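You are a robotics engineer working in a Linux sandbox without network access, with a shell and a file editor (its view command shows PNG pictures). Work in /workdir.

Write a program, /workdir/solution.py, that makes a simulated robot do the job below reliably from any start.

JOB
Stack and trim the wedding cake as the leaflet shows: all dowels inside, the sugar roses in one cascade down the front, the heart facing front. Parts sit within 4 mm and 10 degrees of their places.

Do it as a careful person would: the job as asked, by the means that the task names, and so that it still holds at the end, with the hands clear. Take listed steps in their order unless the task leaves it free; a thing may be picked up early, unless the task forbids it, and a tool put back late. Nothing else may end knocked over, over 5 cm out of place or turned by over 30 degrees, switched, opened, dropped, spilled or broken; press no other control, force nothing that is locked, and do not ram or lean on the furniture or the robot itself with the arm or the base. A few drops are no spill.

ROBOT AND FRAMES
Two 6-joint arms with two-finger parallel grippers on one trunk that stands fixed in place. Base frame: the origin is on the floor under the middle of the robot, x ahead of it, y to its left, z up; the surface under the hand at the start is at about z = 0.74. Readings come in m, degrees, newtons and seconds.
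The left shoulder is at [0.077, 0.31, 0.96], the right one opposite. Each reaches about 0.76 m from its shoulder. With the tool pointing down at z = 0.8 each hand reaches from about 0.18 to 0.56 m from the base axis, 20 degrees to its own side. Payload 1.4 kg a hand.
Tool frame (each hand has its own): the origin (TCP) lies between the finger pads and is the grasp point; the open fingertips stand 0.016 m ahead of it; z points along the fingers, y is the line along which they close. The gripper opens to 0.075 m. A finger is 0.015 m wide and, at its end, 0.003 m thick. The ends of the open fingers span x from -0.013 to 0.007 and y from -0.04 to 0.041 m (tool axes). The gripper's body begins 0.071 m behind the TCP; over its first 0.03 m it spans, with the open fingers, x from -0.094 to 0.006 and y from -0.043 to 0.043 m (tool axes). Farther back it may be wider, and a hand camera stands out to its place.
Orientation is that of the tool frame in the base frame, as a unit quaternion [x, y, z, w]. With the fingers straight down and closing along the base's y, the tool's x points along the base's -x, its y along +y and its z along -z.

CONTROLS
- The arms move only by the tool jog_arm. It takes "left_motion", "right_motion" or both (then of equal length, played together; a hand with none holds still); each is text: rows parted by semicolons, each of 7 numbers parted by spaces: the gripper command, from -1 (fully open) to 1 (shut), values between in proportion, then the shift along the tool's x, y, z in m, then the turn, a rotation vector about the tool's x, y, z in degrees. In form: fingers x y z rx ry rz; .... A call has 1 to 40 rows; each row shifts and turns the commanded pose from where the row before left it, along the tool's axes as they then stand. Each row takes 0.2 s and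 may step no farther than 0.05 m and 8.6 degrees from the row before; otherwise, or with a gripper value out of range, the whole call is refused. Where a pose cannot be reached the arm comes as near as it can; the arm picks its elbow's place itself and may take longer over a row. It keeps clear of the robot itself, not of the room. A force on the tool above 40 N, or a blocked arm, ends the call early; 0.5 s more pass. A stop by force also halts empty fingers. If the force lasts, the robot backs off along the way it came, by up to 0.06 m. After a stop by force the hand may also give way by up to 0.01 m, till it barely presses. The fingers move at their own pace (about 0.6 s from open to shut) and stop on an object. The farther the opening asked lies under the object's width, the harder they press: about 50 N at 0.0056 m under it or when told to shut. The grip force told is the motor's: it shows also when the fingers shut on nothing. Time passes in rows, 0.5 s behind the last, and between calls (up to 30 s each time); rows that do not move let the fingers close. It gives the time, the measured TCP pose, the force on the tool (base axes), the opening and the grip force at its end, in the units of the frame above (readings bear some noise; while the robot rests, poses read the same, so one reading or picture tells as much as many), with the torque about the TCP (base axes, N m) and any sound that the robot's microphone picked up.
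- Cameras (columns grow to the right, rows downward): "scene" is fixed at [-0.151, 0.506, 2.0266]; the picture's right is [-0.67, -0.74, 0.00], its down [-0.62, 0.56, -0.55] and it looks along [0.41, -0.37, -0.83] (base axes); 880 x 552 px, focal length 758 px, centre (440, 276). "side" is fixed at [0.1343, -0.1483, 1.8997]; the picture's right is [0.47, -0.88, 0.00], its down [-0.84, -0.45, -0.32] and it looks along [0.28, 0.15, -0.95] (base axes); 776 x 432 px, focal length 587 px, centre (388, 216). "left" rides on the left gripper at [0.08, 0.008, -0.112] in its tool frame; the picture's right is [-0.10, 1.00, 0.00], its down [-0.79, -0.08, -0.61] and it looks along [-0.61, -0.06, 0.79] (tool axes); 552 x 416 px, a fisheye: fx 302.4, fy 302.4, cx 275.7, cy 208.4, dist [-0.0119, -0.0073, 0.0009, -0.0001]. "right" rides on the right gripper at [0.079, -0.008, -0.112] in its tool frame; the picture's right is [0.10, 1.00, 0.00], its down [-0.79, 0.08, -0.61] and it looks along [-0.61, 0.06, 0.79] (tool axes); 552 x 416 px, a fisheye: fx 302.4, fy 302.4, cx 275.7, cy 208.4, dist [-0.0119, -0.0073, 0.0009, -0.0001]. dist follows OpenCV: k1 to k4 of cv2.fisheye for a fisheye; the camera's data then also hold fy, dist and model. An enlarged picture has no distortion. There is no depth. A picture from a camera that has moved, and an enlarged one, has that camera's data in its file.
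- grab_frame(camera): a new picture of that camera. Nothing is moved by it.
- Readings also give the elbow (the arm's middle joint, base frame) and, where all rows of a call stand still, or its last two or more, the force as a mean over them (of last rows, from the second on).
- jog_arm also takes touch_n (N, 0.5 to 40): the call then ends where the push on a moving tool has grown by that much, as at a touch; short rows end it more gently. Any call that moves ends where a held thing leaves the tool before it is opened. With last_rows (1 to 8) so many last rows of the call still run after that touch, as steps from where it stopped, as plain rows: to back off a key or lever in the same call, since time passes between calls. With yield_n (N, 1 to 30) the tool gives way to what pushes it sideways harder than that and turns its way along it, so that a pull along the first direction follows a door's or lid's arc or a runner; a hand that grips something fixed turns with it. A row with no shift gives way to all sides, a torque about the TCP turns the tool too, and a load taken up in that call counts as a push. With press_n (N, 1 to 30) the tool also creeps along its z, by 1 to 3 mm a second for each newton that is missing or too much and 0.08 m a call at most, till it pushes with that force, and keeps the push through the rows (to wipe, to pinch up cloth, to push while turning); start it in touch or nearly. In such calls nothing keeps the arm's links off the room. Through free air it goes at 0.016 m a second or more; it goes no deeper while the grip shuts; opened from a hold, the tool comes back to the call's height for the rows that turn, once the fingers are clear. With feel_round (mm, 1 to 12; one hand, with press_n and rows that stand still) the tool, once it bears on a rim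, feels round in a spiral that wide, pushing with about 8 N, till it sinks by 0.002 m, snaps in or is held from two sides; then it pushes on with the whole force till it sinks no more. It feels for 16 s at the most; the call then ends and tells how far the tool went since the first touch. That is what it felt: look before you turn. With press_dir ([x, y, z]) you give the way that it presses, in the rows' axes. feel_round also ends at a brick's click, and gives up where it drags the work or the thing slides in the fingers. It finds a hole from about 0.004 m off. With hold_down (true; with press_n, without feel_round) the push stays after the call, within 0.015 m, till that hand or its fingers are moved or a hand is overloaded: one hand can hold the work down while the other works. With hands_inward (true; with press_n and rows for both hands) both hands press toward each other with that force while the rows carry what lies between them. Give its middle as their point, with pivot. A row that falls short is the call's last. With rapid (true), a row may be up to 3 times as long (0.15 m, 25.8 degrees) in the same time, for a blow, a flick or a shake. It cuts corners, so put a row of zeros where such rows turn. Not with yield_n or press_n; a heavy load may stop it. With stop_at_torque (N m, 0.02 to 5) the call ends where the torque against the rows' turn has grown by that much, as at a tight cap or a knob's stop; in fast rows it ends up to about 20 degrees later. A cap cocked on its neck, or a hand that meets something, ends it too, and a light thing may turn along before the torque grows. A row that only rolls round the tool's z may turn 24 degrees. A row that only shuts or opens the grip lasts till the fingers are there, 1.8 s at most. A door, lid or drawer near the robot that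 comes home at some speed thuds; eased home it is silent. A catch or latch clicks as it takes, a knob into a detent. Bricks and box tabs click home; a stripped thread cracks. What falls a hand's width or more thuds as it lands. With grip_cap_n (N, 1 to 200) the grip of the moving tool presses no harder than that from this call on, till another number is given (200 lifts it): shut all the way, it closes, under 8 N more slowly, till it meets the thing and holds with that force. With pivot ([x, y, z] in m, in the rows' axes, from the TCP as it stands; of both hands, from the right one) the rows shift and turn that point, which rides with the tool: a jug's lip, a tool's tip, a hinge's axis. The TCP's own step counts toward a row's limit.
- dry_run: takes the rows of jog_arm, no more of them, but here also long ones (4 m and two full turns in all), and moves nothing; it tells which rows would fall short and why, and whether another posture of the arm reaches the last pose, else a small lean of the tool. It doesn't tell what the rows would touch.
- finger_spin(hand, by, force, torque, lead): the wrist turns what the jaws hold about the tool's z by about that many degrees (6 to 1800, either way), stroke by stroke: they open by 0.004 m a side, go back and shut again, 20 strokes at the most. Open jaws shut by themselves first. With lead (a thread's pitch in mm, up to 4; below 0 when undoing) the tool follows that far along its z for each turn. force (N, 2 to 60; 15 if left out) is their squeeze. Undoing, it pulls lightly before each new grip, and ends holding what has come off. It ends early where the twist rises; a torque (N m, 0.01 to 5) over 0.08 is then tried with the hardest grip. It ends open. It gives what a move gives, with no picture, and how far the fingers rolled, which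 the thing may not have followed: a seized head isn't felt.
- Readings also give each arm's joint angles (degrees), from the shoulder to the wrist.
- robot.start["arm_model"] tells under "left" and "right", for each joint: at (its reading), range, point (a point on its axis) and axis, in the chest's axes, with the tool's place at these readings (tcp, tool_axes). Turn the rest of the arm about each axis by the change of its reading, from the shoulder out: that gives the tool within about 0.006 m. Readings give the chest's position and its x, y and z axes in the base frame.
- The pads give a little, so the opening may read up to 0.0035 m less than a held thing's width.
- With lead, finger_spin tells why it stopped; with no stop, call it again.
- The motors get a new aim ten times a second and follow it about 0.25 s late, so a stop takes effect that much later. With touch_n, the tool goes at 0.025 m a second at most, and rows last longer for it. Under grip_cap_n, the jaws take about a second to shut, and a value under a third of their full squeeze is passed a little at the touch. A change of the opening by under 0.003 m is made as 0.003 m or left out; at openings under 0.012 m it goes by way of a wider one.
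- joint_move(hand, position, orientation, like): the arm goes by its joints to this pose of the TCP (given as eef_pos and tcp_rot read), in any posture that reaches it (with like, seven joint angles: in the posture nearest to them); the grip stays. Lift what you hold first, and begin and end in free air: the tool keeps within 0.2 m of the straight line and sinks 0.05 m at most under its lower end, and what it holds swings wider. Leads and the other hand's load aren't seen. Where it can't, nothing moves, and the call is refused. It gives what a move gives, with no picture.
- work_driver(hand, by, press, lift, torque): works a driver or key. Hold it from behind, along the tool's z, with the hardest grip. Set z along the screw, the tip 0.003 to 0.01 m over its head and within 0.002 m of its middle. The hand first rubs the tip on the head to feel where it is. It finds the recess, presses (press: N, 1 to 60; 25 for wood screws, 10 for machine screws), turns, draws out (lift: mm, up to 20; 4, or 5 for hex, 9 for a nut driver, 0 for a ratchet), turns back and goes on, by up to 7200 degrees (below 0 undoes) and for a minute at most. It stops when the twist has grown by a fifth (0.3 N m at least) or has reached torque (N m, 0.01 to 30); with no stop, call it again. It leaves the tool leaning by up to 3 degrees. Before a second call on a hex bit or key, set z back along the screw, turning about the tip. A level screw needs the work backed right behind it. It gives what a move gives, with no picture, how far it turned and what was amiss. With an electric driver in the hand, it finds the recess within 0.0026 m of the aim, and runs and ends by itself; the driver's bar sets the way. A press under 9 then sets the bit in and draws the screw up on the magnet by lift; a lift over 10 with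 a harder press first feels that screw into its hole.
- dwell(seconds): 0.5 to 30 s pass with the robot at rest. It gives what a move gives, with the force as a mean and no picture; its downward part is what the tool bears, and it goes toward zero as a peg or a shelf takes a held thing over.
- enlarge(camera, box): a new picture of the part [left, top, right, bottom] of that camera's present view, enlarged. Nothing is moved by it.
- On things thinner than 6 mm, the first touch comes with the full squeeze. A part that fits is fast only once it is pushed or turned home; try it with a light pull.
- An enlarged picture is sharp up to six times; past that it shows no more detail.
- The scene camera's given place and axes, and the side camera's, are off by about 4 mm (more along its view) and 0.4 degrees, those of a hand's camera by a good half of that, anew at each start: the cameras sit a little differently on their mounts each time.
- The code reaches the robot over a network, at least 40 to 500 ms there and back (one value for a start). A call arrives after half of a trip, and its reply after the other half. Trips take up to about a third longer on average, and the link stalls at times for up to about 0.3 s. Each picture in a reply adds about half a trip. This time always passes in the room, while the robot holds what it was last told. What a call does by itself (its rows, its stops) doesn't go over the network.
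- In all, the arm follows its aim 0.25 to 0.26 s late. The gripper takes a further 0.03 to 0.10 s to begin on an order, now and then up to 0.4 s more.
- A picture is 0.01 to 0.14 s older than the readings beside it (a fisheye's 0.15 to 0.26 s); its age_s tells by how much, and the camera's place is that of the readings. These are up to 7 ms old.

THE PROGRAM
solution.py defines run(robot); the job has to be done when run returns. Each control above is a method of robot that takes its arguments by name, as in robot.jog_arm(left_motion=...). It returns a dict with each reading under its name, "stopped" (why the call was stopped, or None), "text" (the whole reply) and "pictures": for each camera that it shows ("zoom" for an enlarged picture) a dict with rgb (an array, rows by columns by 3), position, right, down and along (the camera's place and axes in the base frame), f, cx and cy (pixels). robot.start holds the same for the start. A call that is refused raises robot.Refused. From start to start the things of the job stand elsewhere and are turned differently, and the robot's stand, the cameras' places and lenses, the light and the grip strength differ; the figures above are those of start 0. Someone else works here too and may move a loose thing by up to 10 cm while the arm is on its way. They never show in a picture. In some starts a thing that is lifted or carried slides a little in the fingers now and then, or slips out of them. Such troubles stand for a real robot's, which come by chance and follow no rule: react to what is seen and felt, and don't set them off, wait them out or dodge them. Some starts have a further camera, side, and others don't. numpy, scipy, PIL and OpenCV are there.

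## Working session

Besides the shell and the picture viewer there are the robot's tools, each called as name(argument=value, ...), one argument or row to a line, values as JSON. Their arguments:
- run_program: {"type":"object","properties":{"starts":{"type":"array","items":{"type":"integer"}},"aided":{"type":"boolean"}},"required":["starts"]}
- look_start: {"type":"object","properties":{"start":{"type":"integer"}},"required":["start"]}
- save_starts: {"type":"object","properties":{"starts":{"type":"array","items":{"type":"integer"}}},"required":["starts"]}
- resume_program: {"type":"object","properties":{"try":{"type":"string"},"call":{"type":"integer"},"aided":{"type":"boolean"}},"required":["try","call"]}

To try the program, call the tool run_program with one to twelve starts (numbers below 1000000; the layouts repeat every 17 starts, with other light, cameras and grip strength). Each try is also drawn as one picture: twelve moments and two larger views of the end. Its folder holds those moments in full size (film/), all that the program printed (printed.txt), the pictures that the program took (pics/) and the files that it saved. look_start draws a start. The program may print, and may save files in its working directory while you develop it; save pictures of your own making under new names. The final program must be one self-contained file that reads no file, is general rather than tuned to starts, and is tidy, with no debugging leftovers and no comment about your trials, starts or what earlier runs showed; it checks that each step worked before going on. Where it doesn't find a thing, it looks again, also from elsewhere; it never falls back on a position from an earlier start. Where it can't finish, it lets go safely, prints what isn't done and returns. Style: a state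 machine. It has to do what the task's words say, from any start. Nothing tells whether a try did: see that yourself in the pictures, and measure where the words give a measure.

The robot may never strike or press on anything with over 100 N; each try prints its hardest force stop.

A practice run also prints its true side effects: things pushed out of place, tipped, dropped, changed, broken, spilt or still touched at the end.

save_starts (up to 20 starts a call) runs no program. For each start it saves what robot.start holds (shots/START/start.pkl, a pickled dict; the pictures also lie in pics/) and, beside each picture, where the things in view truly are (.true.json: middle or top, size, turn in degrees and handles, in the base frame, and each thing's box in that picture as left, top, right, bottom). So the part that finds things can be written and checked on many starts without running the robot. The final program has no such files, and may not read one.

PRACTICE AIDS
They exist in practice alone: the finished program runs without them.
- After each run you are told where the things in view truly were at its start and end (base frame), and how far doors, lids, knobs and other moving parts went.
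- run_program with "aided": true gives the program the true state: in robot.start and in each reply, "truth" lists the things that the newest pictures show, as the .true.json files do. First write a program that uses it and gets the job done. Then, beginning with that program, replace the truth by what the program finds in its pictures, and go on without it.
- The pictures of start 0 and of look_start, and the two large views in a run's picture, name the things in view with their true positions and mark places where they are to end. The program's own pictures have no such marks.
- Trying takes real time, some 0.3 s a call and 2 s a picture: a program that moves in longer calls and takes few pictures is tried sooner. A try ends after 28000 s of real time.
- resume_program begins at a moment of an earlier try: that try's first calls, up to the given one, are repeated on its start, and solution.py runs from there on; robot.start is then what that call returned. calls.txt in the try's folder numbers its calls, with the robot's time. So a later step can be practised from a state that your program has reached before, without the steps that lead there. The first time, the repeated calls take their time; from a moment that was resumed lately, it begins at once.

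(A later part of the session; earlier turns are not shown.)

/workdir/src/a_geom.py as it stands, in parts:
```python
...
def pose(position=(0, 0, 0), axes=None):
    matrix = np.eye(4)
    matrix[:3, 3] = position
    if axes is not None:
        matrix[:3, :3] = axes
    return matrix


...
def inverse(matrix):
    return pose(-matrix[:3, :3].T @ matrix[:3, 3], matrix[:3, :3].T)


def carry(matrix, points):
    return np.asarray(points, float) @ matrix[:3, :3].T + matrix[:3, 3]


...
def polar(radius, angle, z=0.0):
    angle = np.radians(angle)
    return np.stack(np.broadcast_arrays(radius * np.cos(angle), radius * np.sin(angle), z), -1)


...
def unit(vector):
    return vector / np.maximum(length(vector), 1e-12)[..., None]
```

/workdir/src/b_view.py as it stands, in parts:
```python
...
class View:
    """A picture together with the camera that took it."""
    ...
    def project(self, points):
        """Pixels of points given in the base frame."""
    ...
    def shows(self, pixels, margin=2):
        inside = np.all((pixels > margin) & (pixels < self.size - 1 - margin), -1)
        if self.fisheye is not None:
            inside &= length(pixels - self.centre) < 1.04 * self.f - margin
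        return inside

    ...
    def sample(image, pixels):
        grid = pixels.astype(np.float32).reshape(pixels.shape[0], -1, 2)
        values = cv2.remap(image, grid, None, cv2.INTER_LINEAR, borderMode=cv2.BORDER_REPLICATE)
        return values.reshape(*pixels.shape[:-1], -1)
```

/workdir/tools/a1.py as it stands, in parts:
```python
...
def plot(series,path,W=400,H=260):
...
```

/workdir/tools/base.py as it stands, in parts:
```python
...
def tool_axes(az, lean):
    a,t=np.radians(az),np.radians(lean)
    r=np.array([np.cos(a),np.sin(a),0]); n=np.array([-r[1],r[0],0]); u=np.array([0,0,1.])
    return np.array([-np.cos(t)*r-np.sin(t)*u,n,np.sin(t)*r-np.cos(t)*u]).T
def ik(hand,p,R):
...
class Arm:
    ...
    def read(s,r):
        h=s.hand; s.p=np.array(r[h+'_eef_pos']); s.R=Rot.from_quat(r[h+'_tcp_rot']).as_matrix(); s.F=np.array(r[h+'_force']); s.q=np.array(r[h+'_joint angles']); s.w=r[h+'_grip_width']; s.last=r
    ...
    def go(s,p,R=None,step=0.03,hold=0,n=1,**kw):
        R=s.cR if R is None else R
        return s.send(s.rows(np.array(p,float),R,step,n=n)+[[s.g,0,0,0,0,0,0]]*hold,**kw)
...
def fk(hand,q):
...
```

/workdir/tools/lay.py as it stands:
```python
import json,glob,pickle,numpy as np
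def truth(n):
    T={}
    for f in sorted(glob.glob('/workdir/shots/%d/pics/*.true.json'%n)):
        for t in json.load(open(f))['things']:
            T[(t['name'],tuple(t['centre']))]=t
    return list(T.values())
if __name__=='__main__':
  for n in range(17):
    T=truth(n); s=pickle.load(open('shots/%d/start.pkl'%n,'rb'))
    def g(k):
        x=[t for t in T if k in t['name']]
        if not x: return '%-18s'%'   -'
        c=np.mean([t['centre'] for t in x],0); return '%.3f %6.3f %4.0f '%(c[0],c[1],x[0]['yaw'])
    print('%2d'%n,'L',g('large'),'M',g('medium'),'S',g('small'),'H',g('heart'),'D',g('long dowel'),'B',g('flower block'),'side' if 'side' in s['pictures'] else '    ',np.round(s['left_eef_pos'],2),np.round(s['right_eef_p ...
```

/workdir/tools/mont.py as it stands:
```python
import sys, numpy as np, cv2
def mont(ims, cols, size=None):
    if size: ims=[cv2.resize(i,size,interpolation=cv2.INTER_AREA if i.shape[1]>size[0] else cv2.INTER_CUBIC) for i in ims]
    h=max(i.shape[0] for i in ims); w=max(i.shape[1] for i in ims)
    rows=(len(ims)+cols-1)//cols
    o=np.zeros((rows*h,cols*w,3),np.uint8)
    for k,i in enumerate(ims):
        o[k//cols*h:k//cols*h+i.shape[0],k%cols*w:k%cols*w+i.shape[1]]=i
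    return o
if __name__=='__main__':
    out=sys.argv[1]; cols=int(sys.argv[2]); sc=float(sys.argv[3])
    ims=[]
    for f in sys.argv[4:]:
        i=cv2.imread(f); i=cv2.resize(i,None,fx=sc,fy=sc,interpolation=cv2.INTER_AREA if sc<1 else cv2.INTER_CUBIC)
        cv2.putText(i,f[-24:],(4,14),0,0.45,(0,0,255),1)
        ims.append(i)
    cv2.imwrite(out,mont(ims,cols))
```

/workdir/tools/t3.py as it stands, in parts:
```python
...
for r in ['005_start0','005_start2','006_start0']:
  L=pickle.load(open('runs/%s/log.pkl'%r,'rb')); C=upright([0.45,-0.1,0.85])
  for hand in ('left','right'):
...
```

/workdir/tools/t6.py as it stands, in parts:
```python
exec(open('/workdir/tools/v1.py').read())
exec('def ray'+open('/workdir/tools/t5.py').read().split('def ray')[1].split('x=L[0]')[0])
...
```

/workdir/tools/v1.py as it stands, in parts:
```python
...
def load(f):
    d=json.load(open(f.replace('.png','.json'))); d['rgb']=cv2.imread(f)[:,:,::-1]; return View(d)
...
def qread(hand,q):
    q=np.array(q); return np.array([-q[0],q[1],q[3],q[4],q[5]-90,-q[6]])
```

View /workdir/start0/pics/000_scene.png

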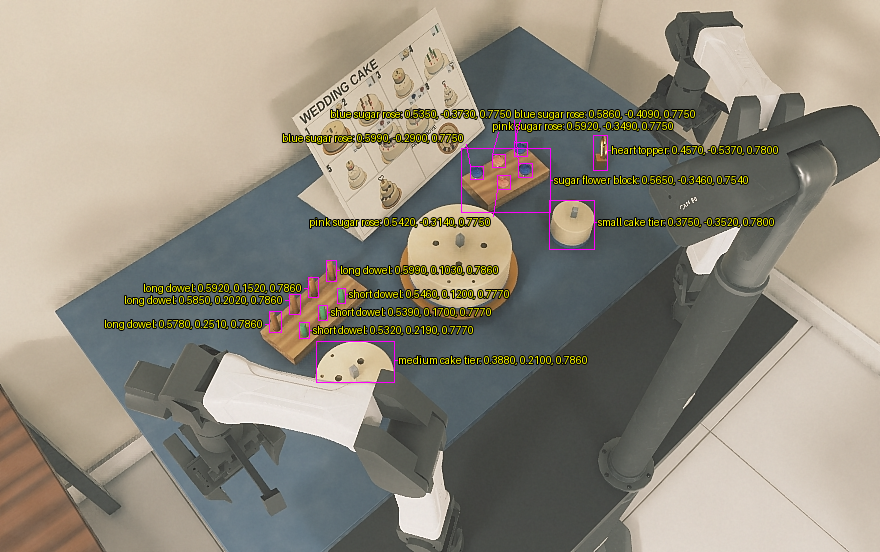

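View /workdir/start0/pics/000_side.png

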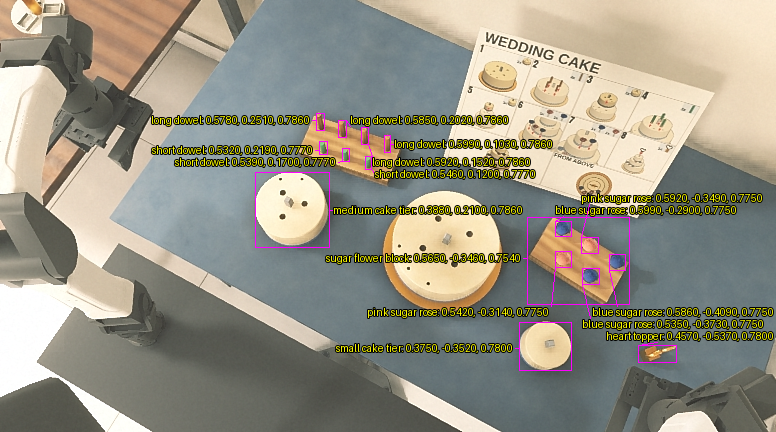

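```bash
cd /workdir; python tools/mont.py my/m1.png 3 0.62 $(for n in 0 1 2 3 4 5 6 7 8; do echo shots/$n/pics/000_scene.png; done); python tools/mont.py my/m2.png 3 0.62 $(for n in 9 10 11 12 13 14 15 16; do echo shots/$n/pics/000_scene.png; done); cat shots/3/pics/000_scene.true.json | head -c 1500
```

```text
{"time_s": 0.0, "things": [{"name": "long dowel", "centre": [0.512, 0.267, 0.786], "size": [0.012, 0.012, 0.076], "yaw": -76.0, "tilt": 0, "foot_top_z": [0.748, 0.824], "box": [497, 154, 504, 175]}, {"name": "long dowel", "centre": [0.524, 0.219, 0.786], "size": [0.012, 0.012, 0.076], "yaw": -76.0, "tilt": 0, "foot_top_z": [0.748, 0.824], "box": [502, 166, 509, 188]}, {"name": "long dowel", "centre": [0.535, 0.17, 0.786], "size": [0.012, 0.012, 0.076], "yaw": -76.0, "tilt": 0, "foot_top_z": [0.748, 0.824], "box": [508, 179, 516, 201]}, {"name": "long dowel", "centre": [0.547, 0.122, 0.786], "size": [0.012, 0.012, 0.076], "yaw": -76.0, "tilt": 0, "foot_top_z": [0.748, 0.824], "box": [514, 192, 522, 215]}, {"name": "medium cake tier", "centre": [0.3, 0.215, 0.786], "size": [0.14, 0.14, 0.092], "yaw": 161.0, "tilt": 0, "foot_top_z": [0.74, 0.832], "box": [382, 157, 441, 213]}, {"name": "short dowel", "centre": [0.469, 0.231, 0.777], "size": [0.012, 0.012, 0.058], "yaw": -76.0, "tilt": 0, "foot_top_z": [0.748, 0.806], "box": [480, 168, 486, 184]}, {"name": "short dowel", "centre": [0.481, 0.183, 0.777], "size": [0.012, 0.012, 0.058], "yaw": -76.0, "tilt": 0, "foot_top_z": [0.748, 0.806], "box": [485, 181, 491, 197]}, {"name": "short dowel", "centre": [0.493, 0.134, 0.777], "size": [0.012, 0.012, 0.058], "yaw": -76.0, "tilt": 0, "foot_top_z": [0.748, 0.806], "box": [490, 194, 497, 211]}, {"name": "small cake tier", "centre": [0.364, -0.358, 0.78], "size": [0.085, 0.085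, 0.08], "ya
```

View /workdir/my/m1.png

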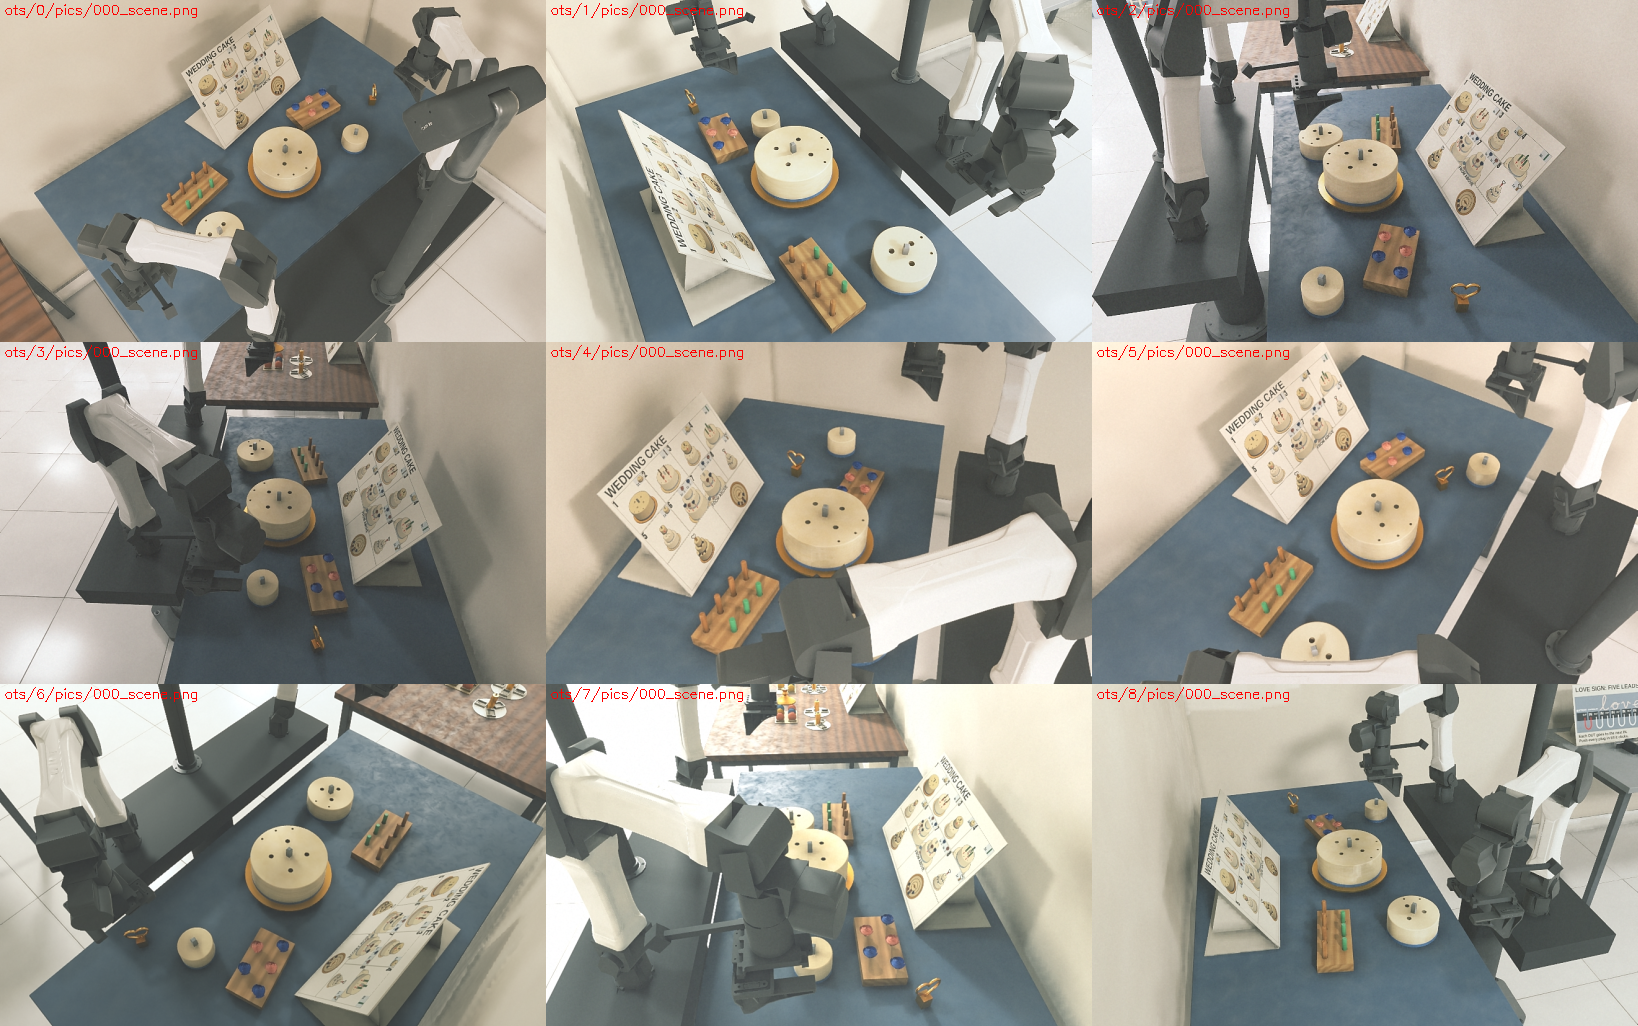

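View /workdir/my/m2.png

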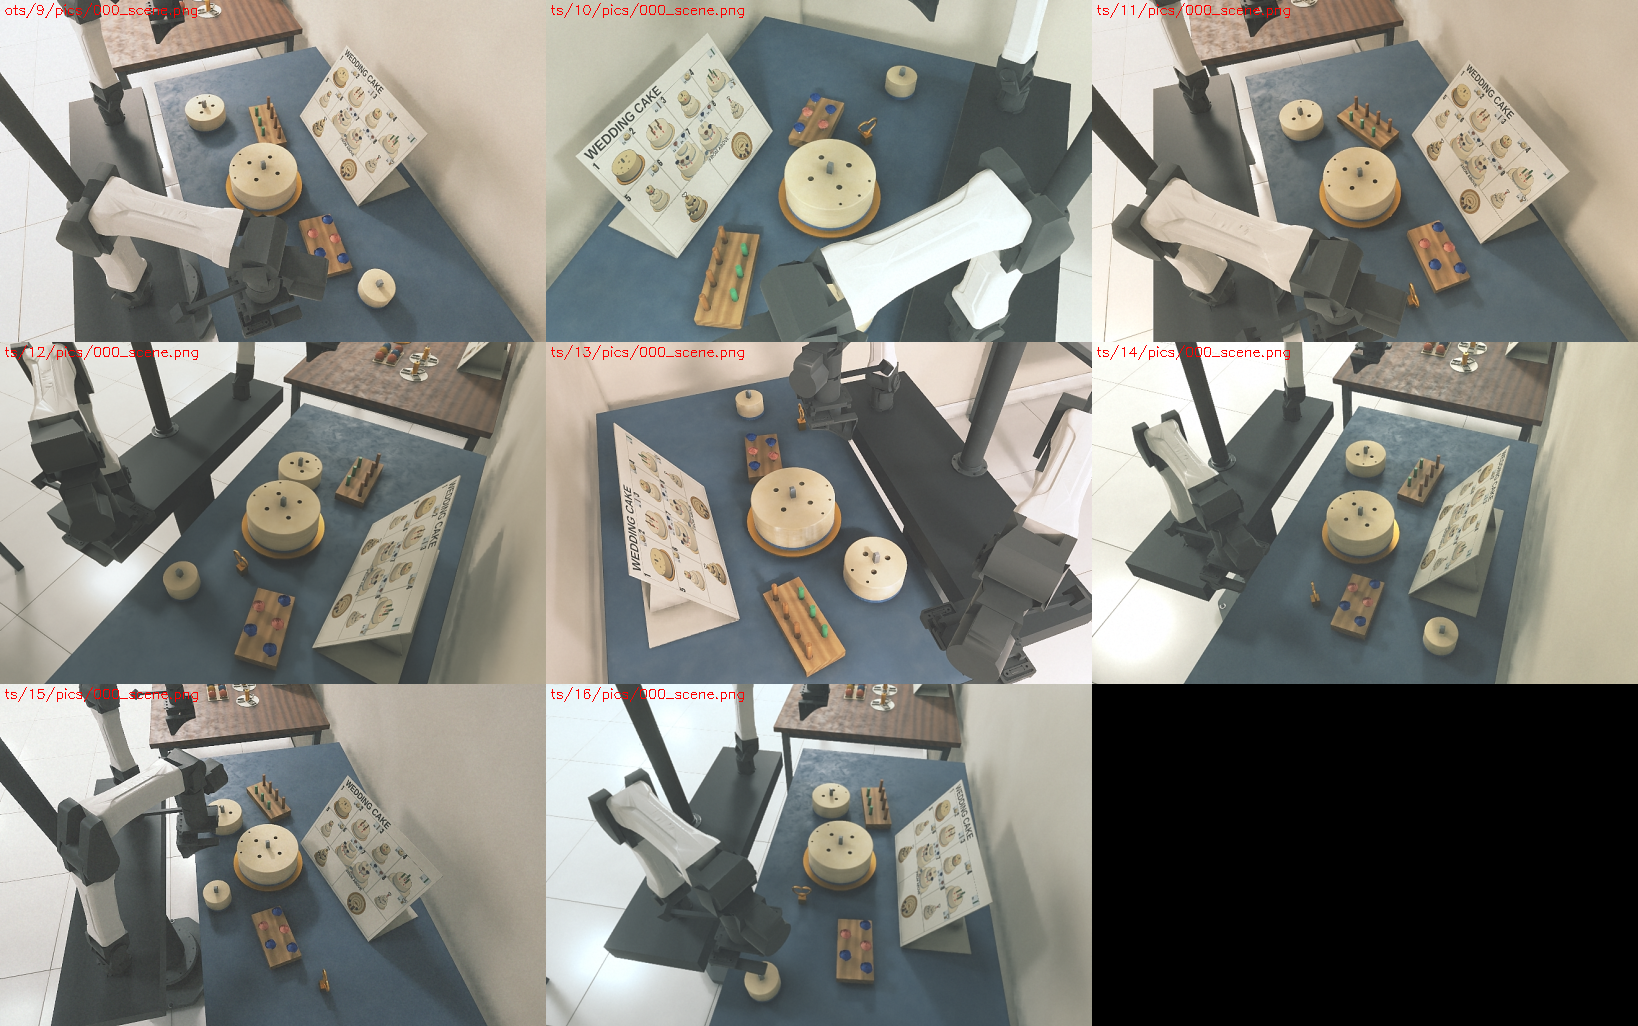

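```bash
cd /workdir; cat > tools/c1.py <<'E'
exec(open('/workdir/tools/v1.py').read())
from lay import truth
S={}
for n in range(17):
  for cam in ('scene','side','left','right'):
    f='shots/%d/pics/000_%s.png'%(n,cam)
    if not os.path.exists(f): continue
    v=load(f); T=json.load(open(f.replace('.png','.true.json')))['things']
    def add(k,P):
        uv=v.project(np.array(P,float).reshape(-1,3))
        if v.shows(uv).all(): S.setdefault(k,[]).append(np.median(v.sample(v.tones,uv),0))
    if cam in('left','right'): continue
    for t in T:
        c=np.array(t['centre']); top=t['foot_top_z'][1]; nm=t['name']
        if 'medium' in nm:
            add('cream',[c[0],c[1],0.802]+polar(0.05,np.arange(0,360,30))); add('table',[c[0],c[1],0.74]+polar(0.13,np.arange(0,360,30)))
            d=unit((v.eye-c)*[1,1,0]); add('creamside',[[c[0],c[1],0.775]+d*0.07])
        if 'small' in nm: add('cream',[c[0],c[1],0.796]+polar(0.03,np.arange(0,360,30)))
        if 'block' in nm: add('wood',[c[0],c[1],0.768]+polar(0.02,np.arange(0,360,30)))
        if 'rose' in nm: add(nm[:4],[c[0],c[1],0.79]+polar(0.004,np.arange(0,360,60)))
        if 'heart' in nm: add('gold',[c[0],c[1],0.757]+polar(0.002,np.arange(0,360,60)))
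        if 'short' in nm: add('green',[c[0],c[1],0.795]+polar(0.001,np.arange(0,360,60)))
        if 'long' in nm: add('brown',[c[0],c[1],0.81]+polar(0.001,np.arange(0,360,60)))
for k,a in S.items():
    a=np.array(a); print('%-10s'%k,len(a),*[np.percentile(a[:,i],[5,25,50,75,95]).round(2) for i in range(3)])
E
python tools/c1.py; python tools/mont.py my/m1.png 4 0.7 shots/{0,1,2,3}/pics/000_left.png shots/{0,1,2,13}/pics/000_right.png; python - <<'E'
import json
for n in (2,13):
  for c in ('scene','side'):
    d=json.load(open(f'/workdir/shots/{n}/pics/000_{c}.true.json')); print([k for k in d]); print([(t['name'],t['centre'],t['size'],t.get('handles')) for t in d['things'] if not any(s in t['name'] for s in('dowel','rose'))])
E
```

```text
brown      136 [4.57 4.71 4.9  5.02 5.12] [0.09 0.17 0.24 0.29 0.34] [0.15 0.28 0.41 0.51 0.56]
cream      68 [4.97 5.23 5.33 5.42 5.52] [0.   0.05 0.07 0.1  0.13] [0.06 0.17 0.22 0.26 0.32]
table      31 [4.7  4.78 4.88 4.99 5.08] [-0.15 -0.11 -0.09 -0.06 -0.01] [-0.14 -0.11 -0.07 -0.03  0.06]
creamside  33 [4.75 4.9  5.05 5.16 5.4 ] [-0.    0.05  0.09  0.11  0.12] [0.1  0.18 0.22 0.25 0.3 ]
green      102 [4.58 4.81 4.97 5.07 5.17] [-0.43 -0.31 -0.18 -0.11  0.05] [0.06 0.13 0.17 0.23 0.33]
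blue       102 [4.5  4.58 4.68 4.77 4.89] [-0.25 -0.2  -0.17 -0.14 -0.07] [-0.5  -0.44 -0.39 -0.33 -0.21]
pink       68 [4.75 4.91 5.04 5.1  5.23] [0.26 0.34 0.38 0.43 0.46] [0.24 0.33 0.36 0.39 0.42]
gold       34 [4.5  4.61 4.7  4.8  4.93] [0.08 0.12 0.26 0.32 0.39] [0.24 0.32 0.48 0.57 0.66]
wood       26 [4.75 4.84 4.93 4.98 5.17] [0.12 0.17 0.24 0.26 0.28] [0.26 0.32 0.41 0.45 0.49]
['time_s', 'things']
[('medium cake tier', [0.36, 0.12, 0.786], [0.14, 0.14, 0.092], None), ('small cake tier', [0.315, -0.431, 0.78], [0.085, 0.085, 0.08], None), ('heart topper', [0.588, -0.499, 0.78], [0.061, 0.022, 0.081], None), ('large cake tier', [0.45, -0.1, 0.81], [0.236, 0.236, 0.14], None)]
['time_s', 'things']
[('medium cake tier', [0.36, 0.12, 0.786], [0.14, 0.14, 0.092], None), ('small cake tier', [0.315, -0.431, 0.78], [0.085, 0.085, 0.08], None), ('heart topper', [0.588, -0.499, 0.78], [0.061, 0.022, 0.081], None), ('large cake tier', [0.45, -0.1, 0.81], [0.236, 0.236, 0.14], None)]
['time_s', 'things']
[('medium cake tier', [0.272, 0.156, 0.786], [0.14, 0.14, 0.092], None), ('small cake tier', [0.396, -0.544, 0.78], [0.085, 0.085, 0.08], None), ('heart topper', [0.265, -0.412, 0.78], [0.061, 0.022, 0.081], None), ('large cake tier', [0.4, -0.05, 0.81], [0.236, 0.236, 0.14], None)]
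['time_s', 'things']
[('medium cake tier', [0.272, 0.156, 0.786], [0.14, 0.14, 0.092], None), ('small cake tier', [0.396, -0.544, 0.78], [0.085, 0.085, 0.08], None), ('heart topper', [0.265, -0.412, 0.78], [0.061, 0.022, 0.081], None), ('large cake tier', [0.4, -0.05, 0.81], [0.236, 0.236, 0.14], None)]
```

View /workdir/my/m1.png

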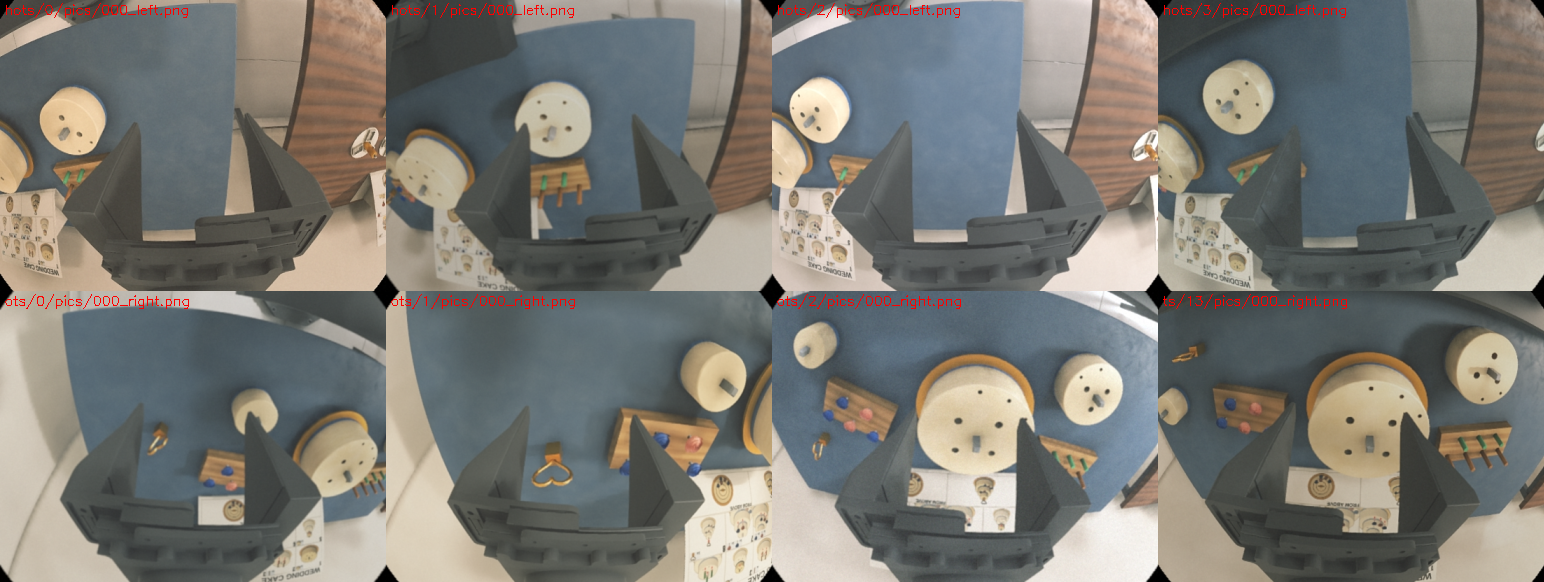

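```bash
cd /workdir; cat > tools/c2.py <<'E'
exec(open('/workdir/tools/v1.py').read())
ims=[]
for n,h in ((2,'left'),(13,'right')):
    s=pickle.load(open('shots/%d/start.pkl'%n,'rb')); v=View(s['pictures'][h]); T=pose(s[h+'_eef_pos'],Rotation.from_quat(s[h+'_tcp_rot']).as_matrix())
    print(carry(inverse(T),v.eye),(v.axes@T[:3,:3]).round(3))
    sc=2.6; g=np.clip((v.rgb[:,:,::-1].astype(float)-30)*2.2,0,255).astype(np.uint8); im=cv2.resize(g,None,fx=sc,fy=sc,interpolation=cv2.INTER_CUBIC)
    w=s[h+'_grip_width']/2*1000
    for sy in (-1,1):
        for x,y,z in [(6.5,0,16),(6.5,3,16),(-4.5,0,16),(6.5,0,-8),(6.5,8,-8),(6.5,0,-48),(6.5,27,-48),(-26,0,-8),(-50,0,-35),(-66,0,-47),(6.5,0,-64),(6.5,27,-64)]:
            u=v.project(carry(T,np.array([x,sy*(w+y),z])/1000)); cv2.circle(im,tuple(np.round((u+.5)*sc-.5).astype(int)),3,(0,0,255),-1)
    ims.append(im[int(130*sc):])
cv2.imwrite('my/m1.png',mont(ims,1))
E
python tools/c2.py
```

```text
[ 0.0791  0.008  -0.1117] [[-0.098  0.995  0.   ]
 [-0.787 -0.077 -0.612]
 [-0.609 -0.06   0.791]]
[ 0.0798 -0.0075 -0.1119] [[ 0.098  0.995  0.003]
 [-0.787  0.079 -0.612]
 [-0.61   0.058  0.791]]
```

View /workdir/my/m1.png

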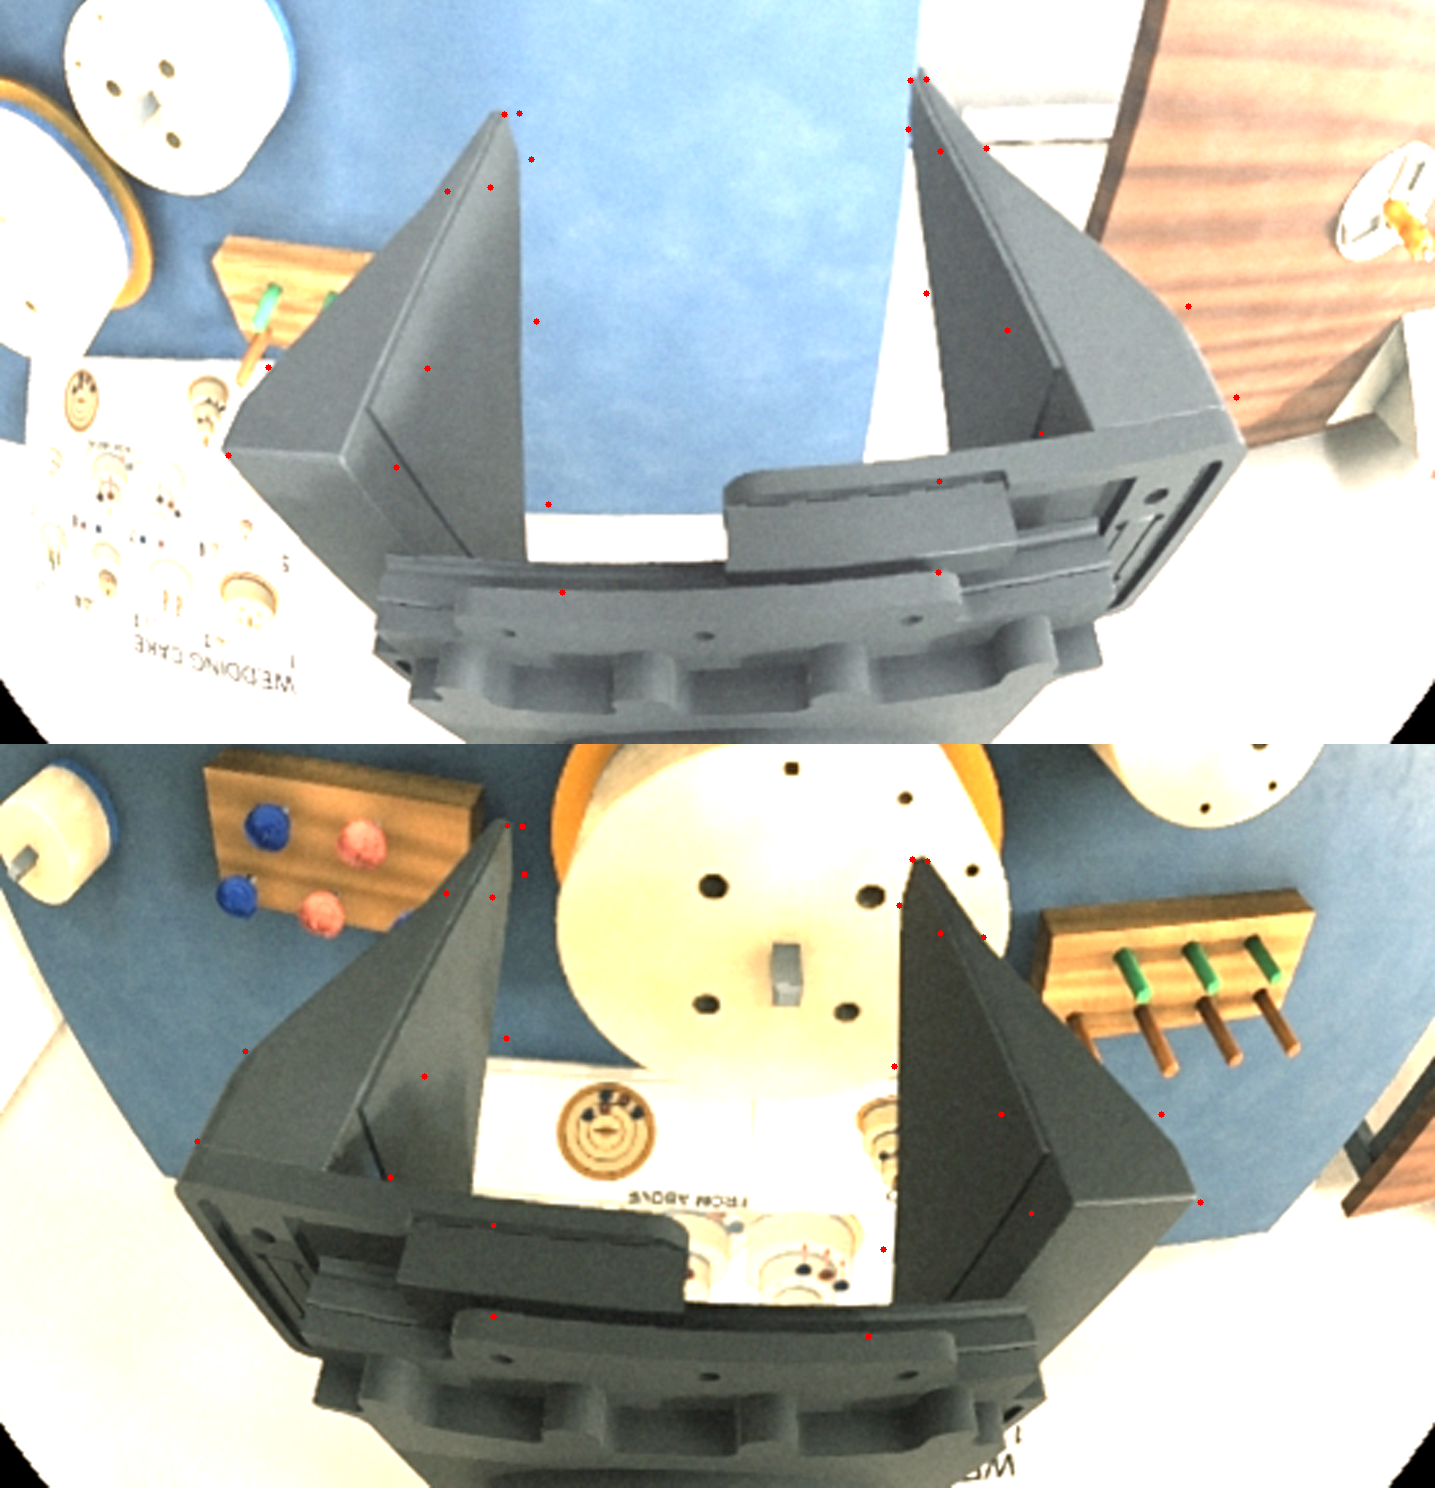

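```bash
cd /workdir; cat > tools/e5.py <<'E'
def run(robot):
    A=Arm(robot,'left'); log=[]
    A.go([0.3,0.3,1.05],tool_axes(-40,30)); A.go([0.36,0.2,1.0],hold=2)
    q0,_=ik('left',A.cp,A.cR); q=q0.copy()
    def step(dq,tag,n=1,hold=0):
        nonlocal q
        q=q+dq; p,R=fk('left',q); A.go(p,R,n=n,hold=hold); log.append((tag,q.copy(),A.p.copy(),A.R.copy(),A.q.copy(),A.last['time']))
    one=np.ones(6)
    step(3*one,'big')
    for i in range(5): step(0*one,'zero')
    for i in range(30): step(0.05*one,'ramp')
    for i in range(5): step(0*one,'zero')
    for i in range(30): step(-0.15*one,'back')
    for i in range(12): step(-0.5*one,'back5')
    for i in range(10): step(-3*one,'out'); step(3*one,'in')
    for i in range(10): step(-3*one,'out'); step(3*one,'slow',n=8)
    pickle.dump(log,open('log.pkl','wb'))
E
cat tools/base.py tools/e5.py > solution.py
```

```text
(no output)
```

run_program(
  starts=[0,2],
)

```text
start 0: the program ran to its end; ended at 154 s after 125 calls; force stops 0; side effects: none; picture: runs/016_start0/film.png
truly, at the start (base frame, m): long dowel middle [0.578, 0.251, 0.786], turned -82.0 degrees; long dowel middle [0.585, 0.202, 0.786], turned -82.0 degrees; long dowel middle [0.592, 0.152, 0.786], turned -82.0 degrees; long dowel middle [0.599, 0.103, 0.786], turned -82.0 degrees; medium cake tier middle [0.388, 0.21, 0.786], turned 90.0 degrees; short dowel middle [0.532, 0.219, 0.777], turned -82.0 degrees; short dowel middle [0.539, 0.17, 0.777], turned -82.0 degrees; short dowel middle [0.546, 0.12, 0.777], turned -82.0 degrees; small cake tier middle [0.375, -0.352, 0.78], turned -147.0 degrees; blue sugar rose middle [0.599, -0.29, 0.775], turned -96.0 degrees; pink sugar rose middle [0.592, -0.349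, 0.775], turned -96.0 degrees; blue sugar rose middle [0.586, -0.409, 0.775], turned -96.0 degrees; pink sugar rose middle [0.542, -0.314, 0.775], turned -96.0 degrees; blue sugar rose middle [0.535, -0.373, 0.775], turned -96.0 degrees; heart topper middle [0.457, -0.537, 0.78], turned 138.0 degrees; sugar flower block middle [0.565, -0.346, 0.754], turned -96.0 degrees
truly, at the end (base frame, m): long dowel middle [0.578, 0.251, 0.786], turned -82.0 degrees; long dowel middle [0.585, 0.202, 0.786], turned -82.0 degrees; long dowel middle [0.592, 0.152, 0.786], turned -82.0 degrees; long dowel middle [0.599, 0.103, 0.786], turned -82.0 degrees; medium cake tier middle [0.388, 0.21, 0.786], turned 90.0 degrees; short dowel middle [0.532, 0.219, 0.777], turned -82.0 degrees; short dowel middle [0.539, 0.17, 0.777], turned -82.0 degrees; short dowel middle [0.546, 0.12, 0.777], turned -82.0 degrees; small cake tier middle [0.375, -0.352, 0.78], turned -147.0 degrees; blue sugar rose middle [0.599, -0.29, 0.775], turned -96.0 degrees; pink sugar rose middle [0.592, -0.349, 0.775], turned -96.0 degrees; blue sugar rose middle [0.586, -0.409, 0.775], turned -96.0 degrees; pink sugar rose middle [0.542, -0.314, 0.775], turned -96.0 degrees; blue sugar rose middle [0.535, -0.373, 0.775], turned -96.0 degrees; heart topper middle [0.457, -0.537, 0.78], turned 138.0 degrees; large cake tier middle [0.45, -0.1, 0.81], turned -90.0 degrees

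start 2: the program ran to its end; ended at 130 s after 125 calls; force stops 0; side effects: none; picture: runs/016_start2/film.png
truly, at the start (base frame, m): long dowel middle [0.616, 0.224, 0.786], turned -100.0 degrees; long dowel middle [0.607, 0.175, 0.786], turned -100.0 degrees; long dowel middle [0.598, 0.126, 0.786], turned -100.0 degrees; long dowel middle [0.589, 0.077, 0.786], turned -100.0 degrees; medium cake tier middle [0.36, 0.12, 0.786], turned -84.0 degrees; short dowel middle [0.562, 0.208, 0.777], turned -100.0 degrees; short dowel middle [0.554, 0.159, 0.777], turned -100.0 degrees; short dowel middle [0.545, 0.11, 0.777], turned -100.0 degrees; small cake tier middle [0.315, -0.431, 0.78], turned -31.0 degrees; blue sugar rose middle [0.529, -0.319, 0.775], turned -115.0 degrees; pink sugar rose middle [0.504, -0.373, 0.775], turned -115.0 degrees; blue sugar rose middle [0.478, -0.427, 0.775], turned -115.0 degrees; pink sugar rose middle [0.468, -0.323, 0.775], turned -115.0 degrees; blue sugar rose middle [0.442, -0.377, 0.775], turned -115.0 degrees; heart topper middle [0.588, -0.499, 0.78], turned 169.0 degrees; large cake tier middle [0.45, -0.1, 0.81], turned -90.0 degrees
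truly, at the end (base frame, m): long dowel middle [0.616, 0.224, 0.786], turned -100.0 degrees; long dowel middle [0.607, 0.175, 0.786], turned -100.0 degrees; long dowel middle [0.598, 0.126, 0.786], turned -100.0 degrees; long dowel middle [0.589, 0.077, 0.786], turned -100.0 degrees; medium cake tier middle [0.36, 0.12, 0.786], turned -84.0 degrees; short dowel middle [0.562, 0.208, 0.777], turned -100.0 degrees; short dowel middle [0.554, 0.159, 0.777], turned -100.0 degrees; short dowel middle [0.545, 0.11, 0.777], turned -100.0 degrees; small cake tier middle [0.315, -0.431, 0.78], turned -31.0 degrees; blue sugar rose middle [0.529, -0.319, 0.775], turned -115.0 degrees; pink sugar rose middle [0.504, -0.373, 0.775], turned -115.0 degrees; blue sugar rose middle [0.478, -0.427, 0.775], turned -115.0 degrees; pink sugar rose middle [0.468, -0.323, 0.775], turned -115.0 degrees; blue sugar rose middle [0.442, -0.377, 0.775], turned -115.0 degrees; heart topper middle [0.588, -0.499, 0.78], turned 169.0 degrees; large cake tier middle [0.45, -0.1, 0.81], turned -90.0 degrees
```

```bash
cd /workdir; cat > tools/a3.py <<'E'
exec(open('/workdir/tools/v1.py').read())
import matplotlib; matplotlib.use('Agg'); import matplotlib.pyplot as plt
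fig,ax=plt.subplots(6,2,figsize=(16,11))
for c,r in enumerate(('016_start0','016_start2')):
    L=pickle.load(open('runs/%s/log.pkl'%r,'rb'))
    C=np.array([x[1] for x in L]); Q=np.array([qread('left',x[4]) for x in L])
    for j in range(6):
        ax[j,c].plot(Q[:,j]-C[:,j],'.-'); ax[j,c].plot((C[:,j]-C[:,j].mean())/5,'k',lw=.5); ax[j,c].grid()
    for tag in('in','slow'):
        P=np.array([x[2] for x in L if x[0]==tag]); print(tag,P.std(0)*1000)
plt.tight_layout(); plt.savefig('my/m1.png',dpi=90)
E
python tools/a3.py
```

```text
Traceback (most recent call last):
  File "/workdir/tools/a3.py", line 2, in <module>
    import matplotlib; matplotlib.use('Agg'); import matplotlib.pyplot as plt
    ^^^^^^^^^^^^^^^^^
ModuleNotFoundError: No module named 'matplotlib'
```

```bash
cd /workdir; cat > tools/plot.py <<'E'
import numpy as np, cv2
COL=[(200,0,0),(0,0,220),(0,150,0),(0,0,0),(200,0,200),(0,150,200)]
def plot(series,w=800,h=170,title='',lim=None):
    im=np.full((h,w,3),255,np.uint8); lo,hi=lim or (min(np.min(s) for s in series),max(np.max(s) for s in series)); hi=max(hi,lo+1e-6)
    Y=lambda v:int(h-8-(v-lo)/(hi-lo)*(h-16))
    st=10**np.floor(np.log10((hi-lo)/2)); st*=2 if (hi-lo)/st>10 else 1
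    for v in np.arange(np.ceil(lo/st)*st,hi,st): cv2.line(im,(0,Y(v)),(w,Y(v)),(225,225,225)); cv2.putText(im,'%g'%round(v,4),(0,Y(v)),0,.35,(90,90,90))
    for s,c in zip(series,COL):
        p=np.array([[30+i*(w-40)/max(1,len(s)-1),Y(v)] for i,v in enumerate(s)],np.int32); cv2.polylines(im,[p],False,c,1,cv2.LINE_AA)
        for q in p: cv2.circle(im,tuple(map(int,q)),2,c,-1)
    cv2.putText(im,title,(40,12),0,.4,(0,0,0)); cv2.rectangle(im,(0,0),(w-1,h-1),(0,0,0)); return im
E
cat > tools/a3.py <<'E'
exec(open('/workdir/tools/v1.py').read())
from plot import plot
ims=[[None,None] for j in range(6)]
for c,r in enumerate(('016_start0','016_start2')):
    L=pickle.load(open('runs/%s/log.pkl'%r,'rb'))
    C=np.array([x[1] for x in L]); Q=np.array([qread('left',x[4]) for x in L])
    for j in range(6): ims[j][c]=plot([Q[:,j]-C[:,j]],title='joint %d read-cmd'%j)
    for tag in('in','slow'):
        P=np.array([x[2] for x in L if x[0]==tag]); print(tag,P.std(0)*1000)
cv2.imwrite('my/m1.png',mont(sum(ims,[]),2))
E
python tools/a3.py
```

```text
in [0.6992 0.8764 0.6441]
slow [0.4294 0.6534 1.0375]
in [0.4415 0.4001 0.3477]
slow [0.6943 0.41   0.9695]
```

View /workdir/my/m1.png

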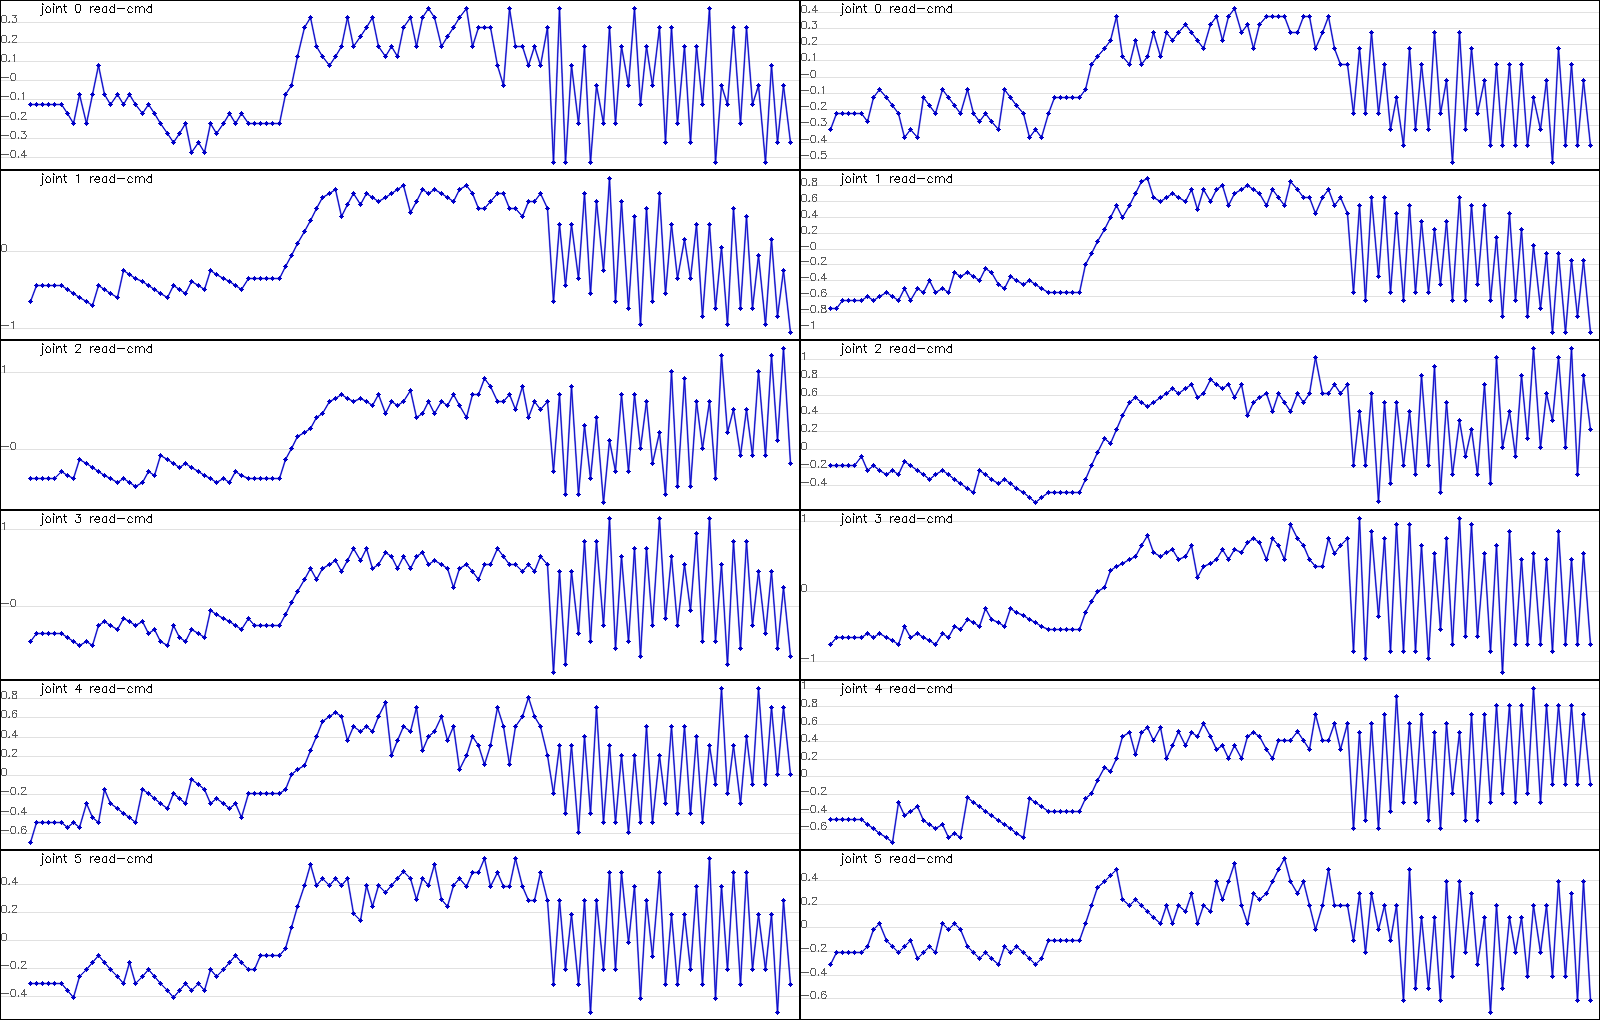

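```bash
cd /workdir; cat > tools/a3.py <<'E'
exec(open('/workdir/tools/v1.py').read())
from plot import plot
ims=[[None,None] for j in range(6)]
for c,r in enumerate(('016_start0','016_start2')):
    L=pickle.load(open('runs/%s/log.pkl'%r,'rb'))[:85]
    C=np.array([x[1] for x in L]); Q=np.array([qread('left',x[4]) for x in L]); K=np.array([ik('left',x[2],x[3])[0] for x in L])
    P=np.array([x[2] for x in L]); PC=np.array([fk('left',q)[0] for q in C]); PQ=np.array([fk('left',q)[0] for q in Q])
    for j in range(3): ims[j][c]=plot([(P-PC)[:,j]*1000,(PQ-PC)[:,j]*1000],title='axis %d read-cmd (blue), fk(q)-cmd (red)'%j)
    for j in range(3): ims[3+j][c]=plot([(K-C)[:,j+1],(Q-C)[:,j+1]],title='joint %d ik(read)-cmd (blue), q-cmd (red)'%(j+1))
    print(np.diff([x[5] for x in L])[:20])
cv2.imwrite('my/m1.png',mont(sum(ims,[]),2))
E
python tools/a3.py
```

```text
[1.  1.1 1.  1.  1.1 1.1 1.  1.  1.1 1.  1.  1.1 1.1 1.  1.  1.1 1.  1.1 1.  1.1]
[0.9 0.8 0.8 0.9 0.9 0.8 0.8 0.9 0.8 0.9 0.8 1.1 0.8 0.9 0.8 0.9 0.8 0.9 0.8 0.8]
```

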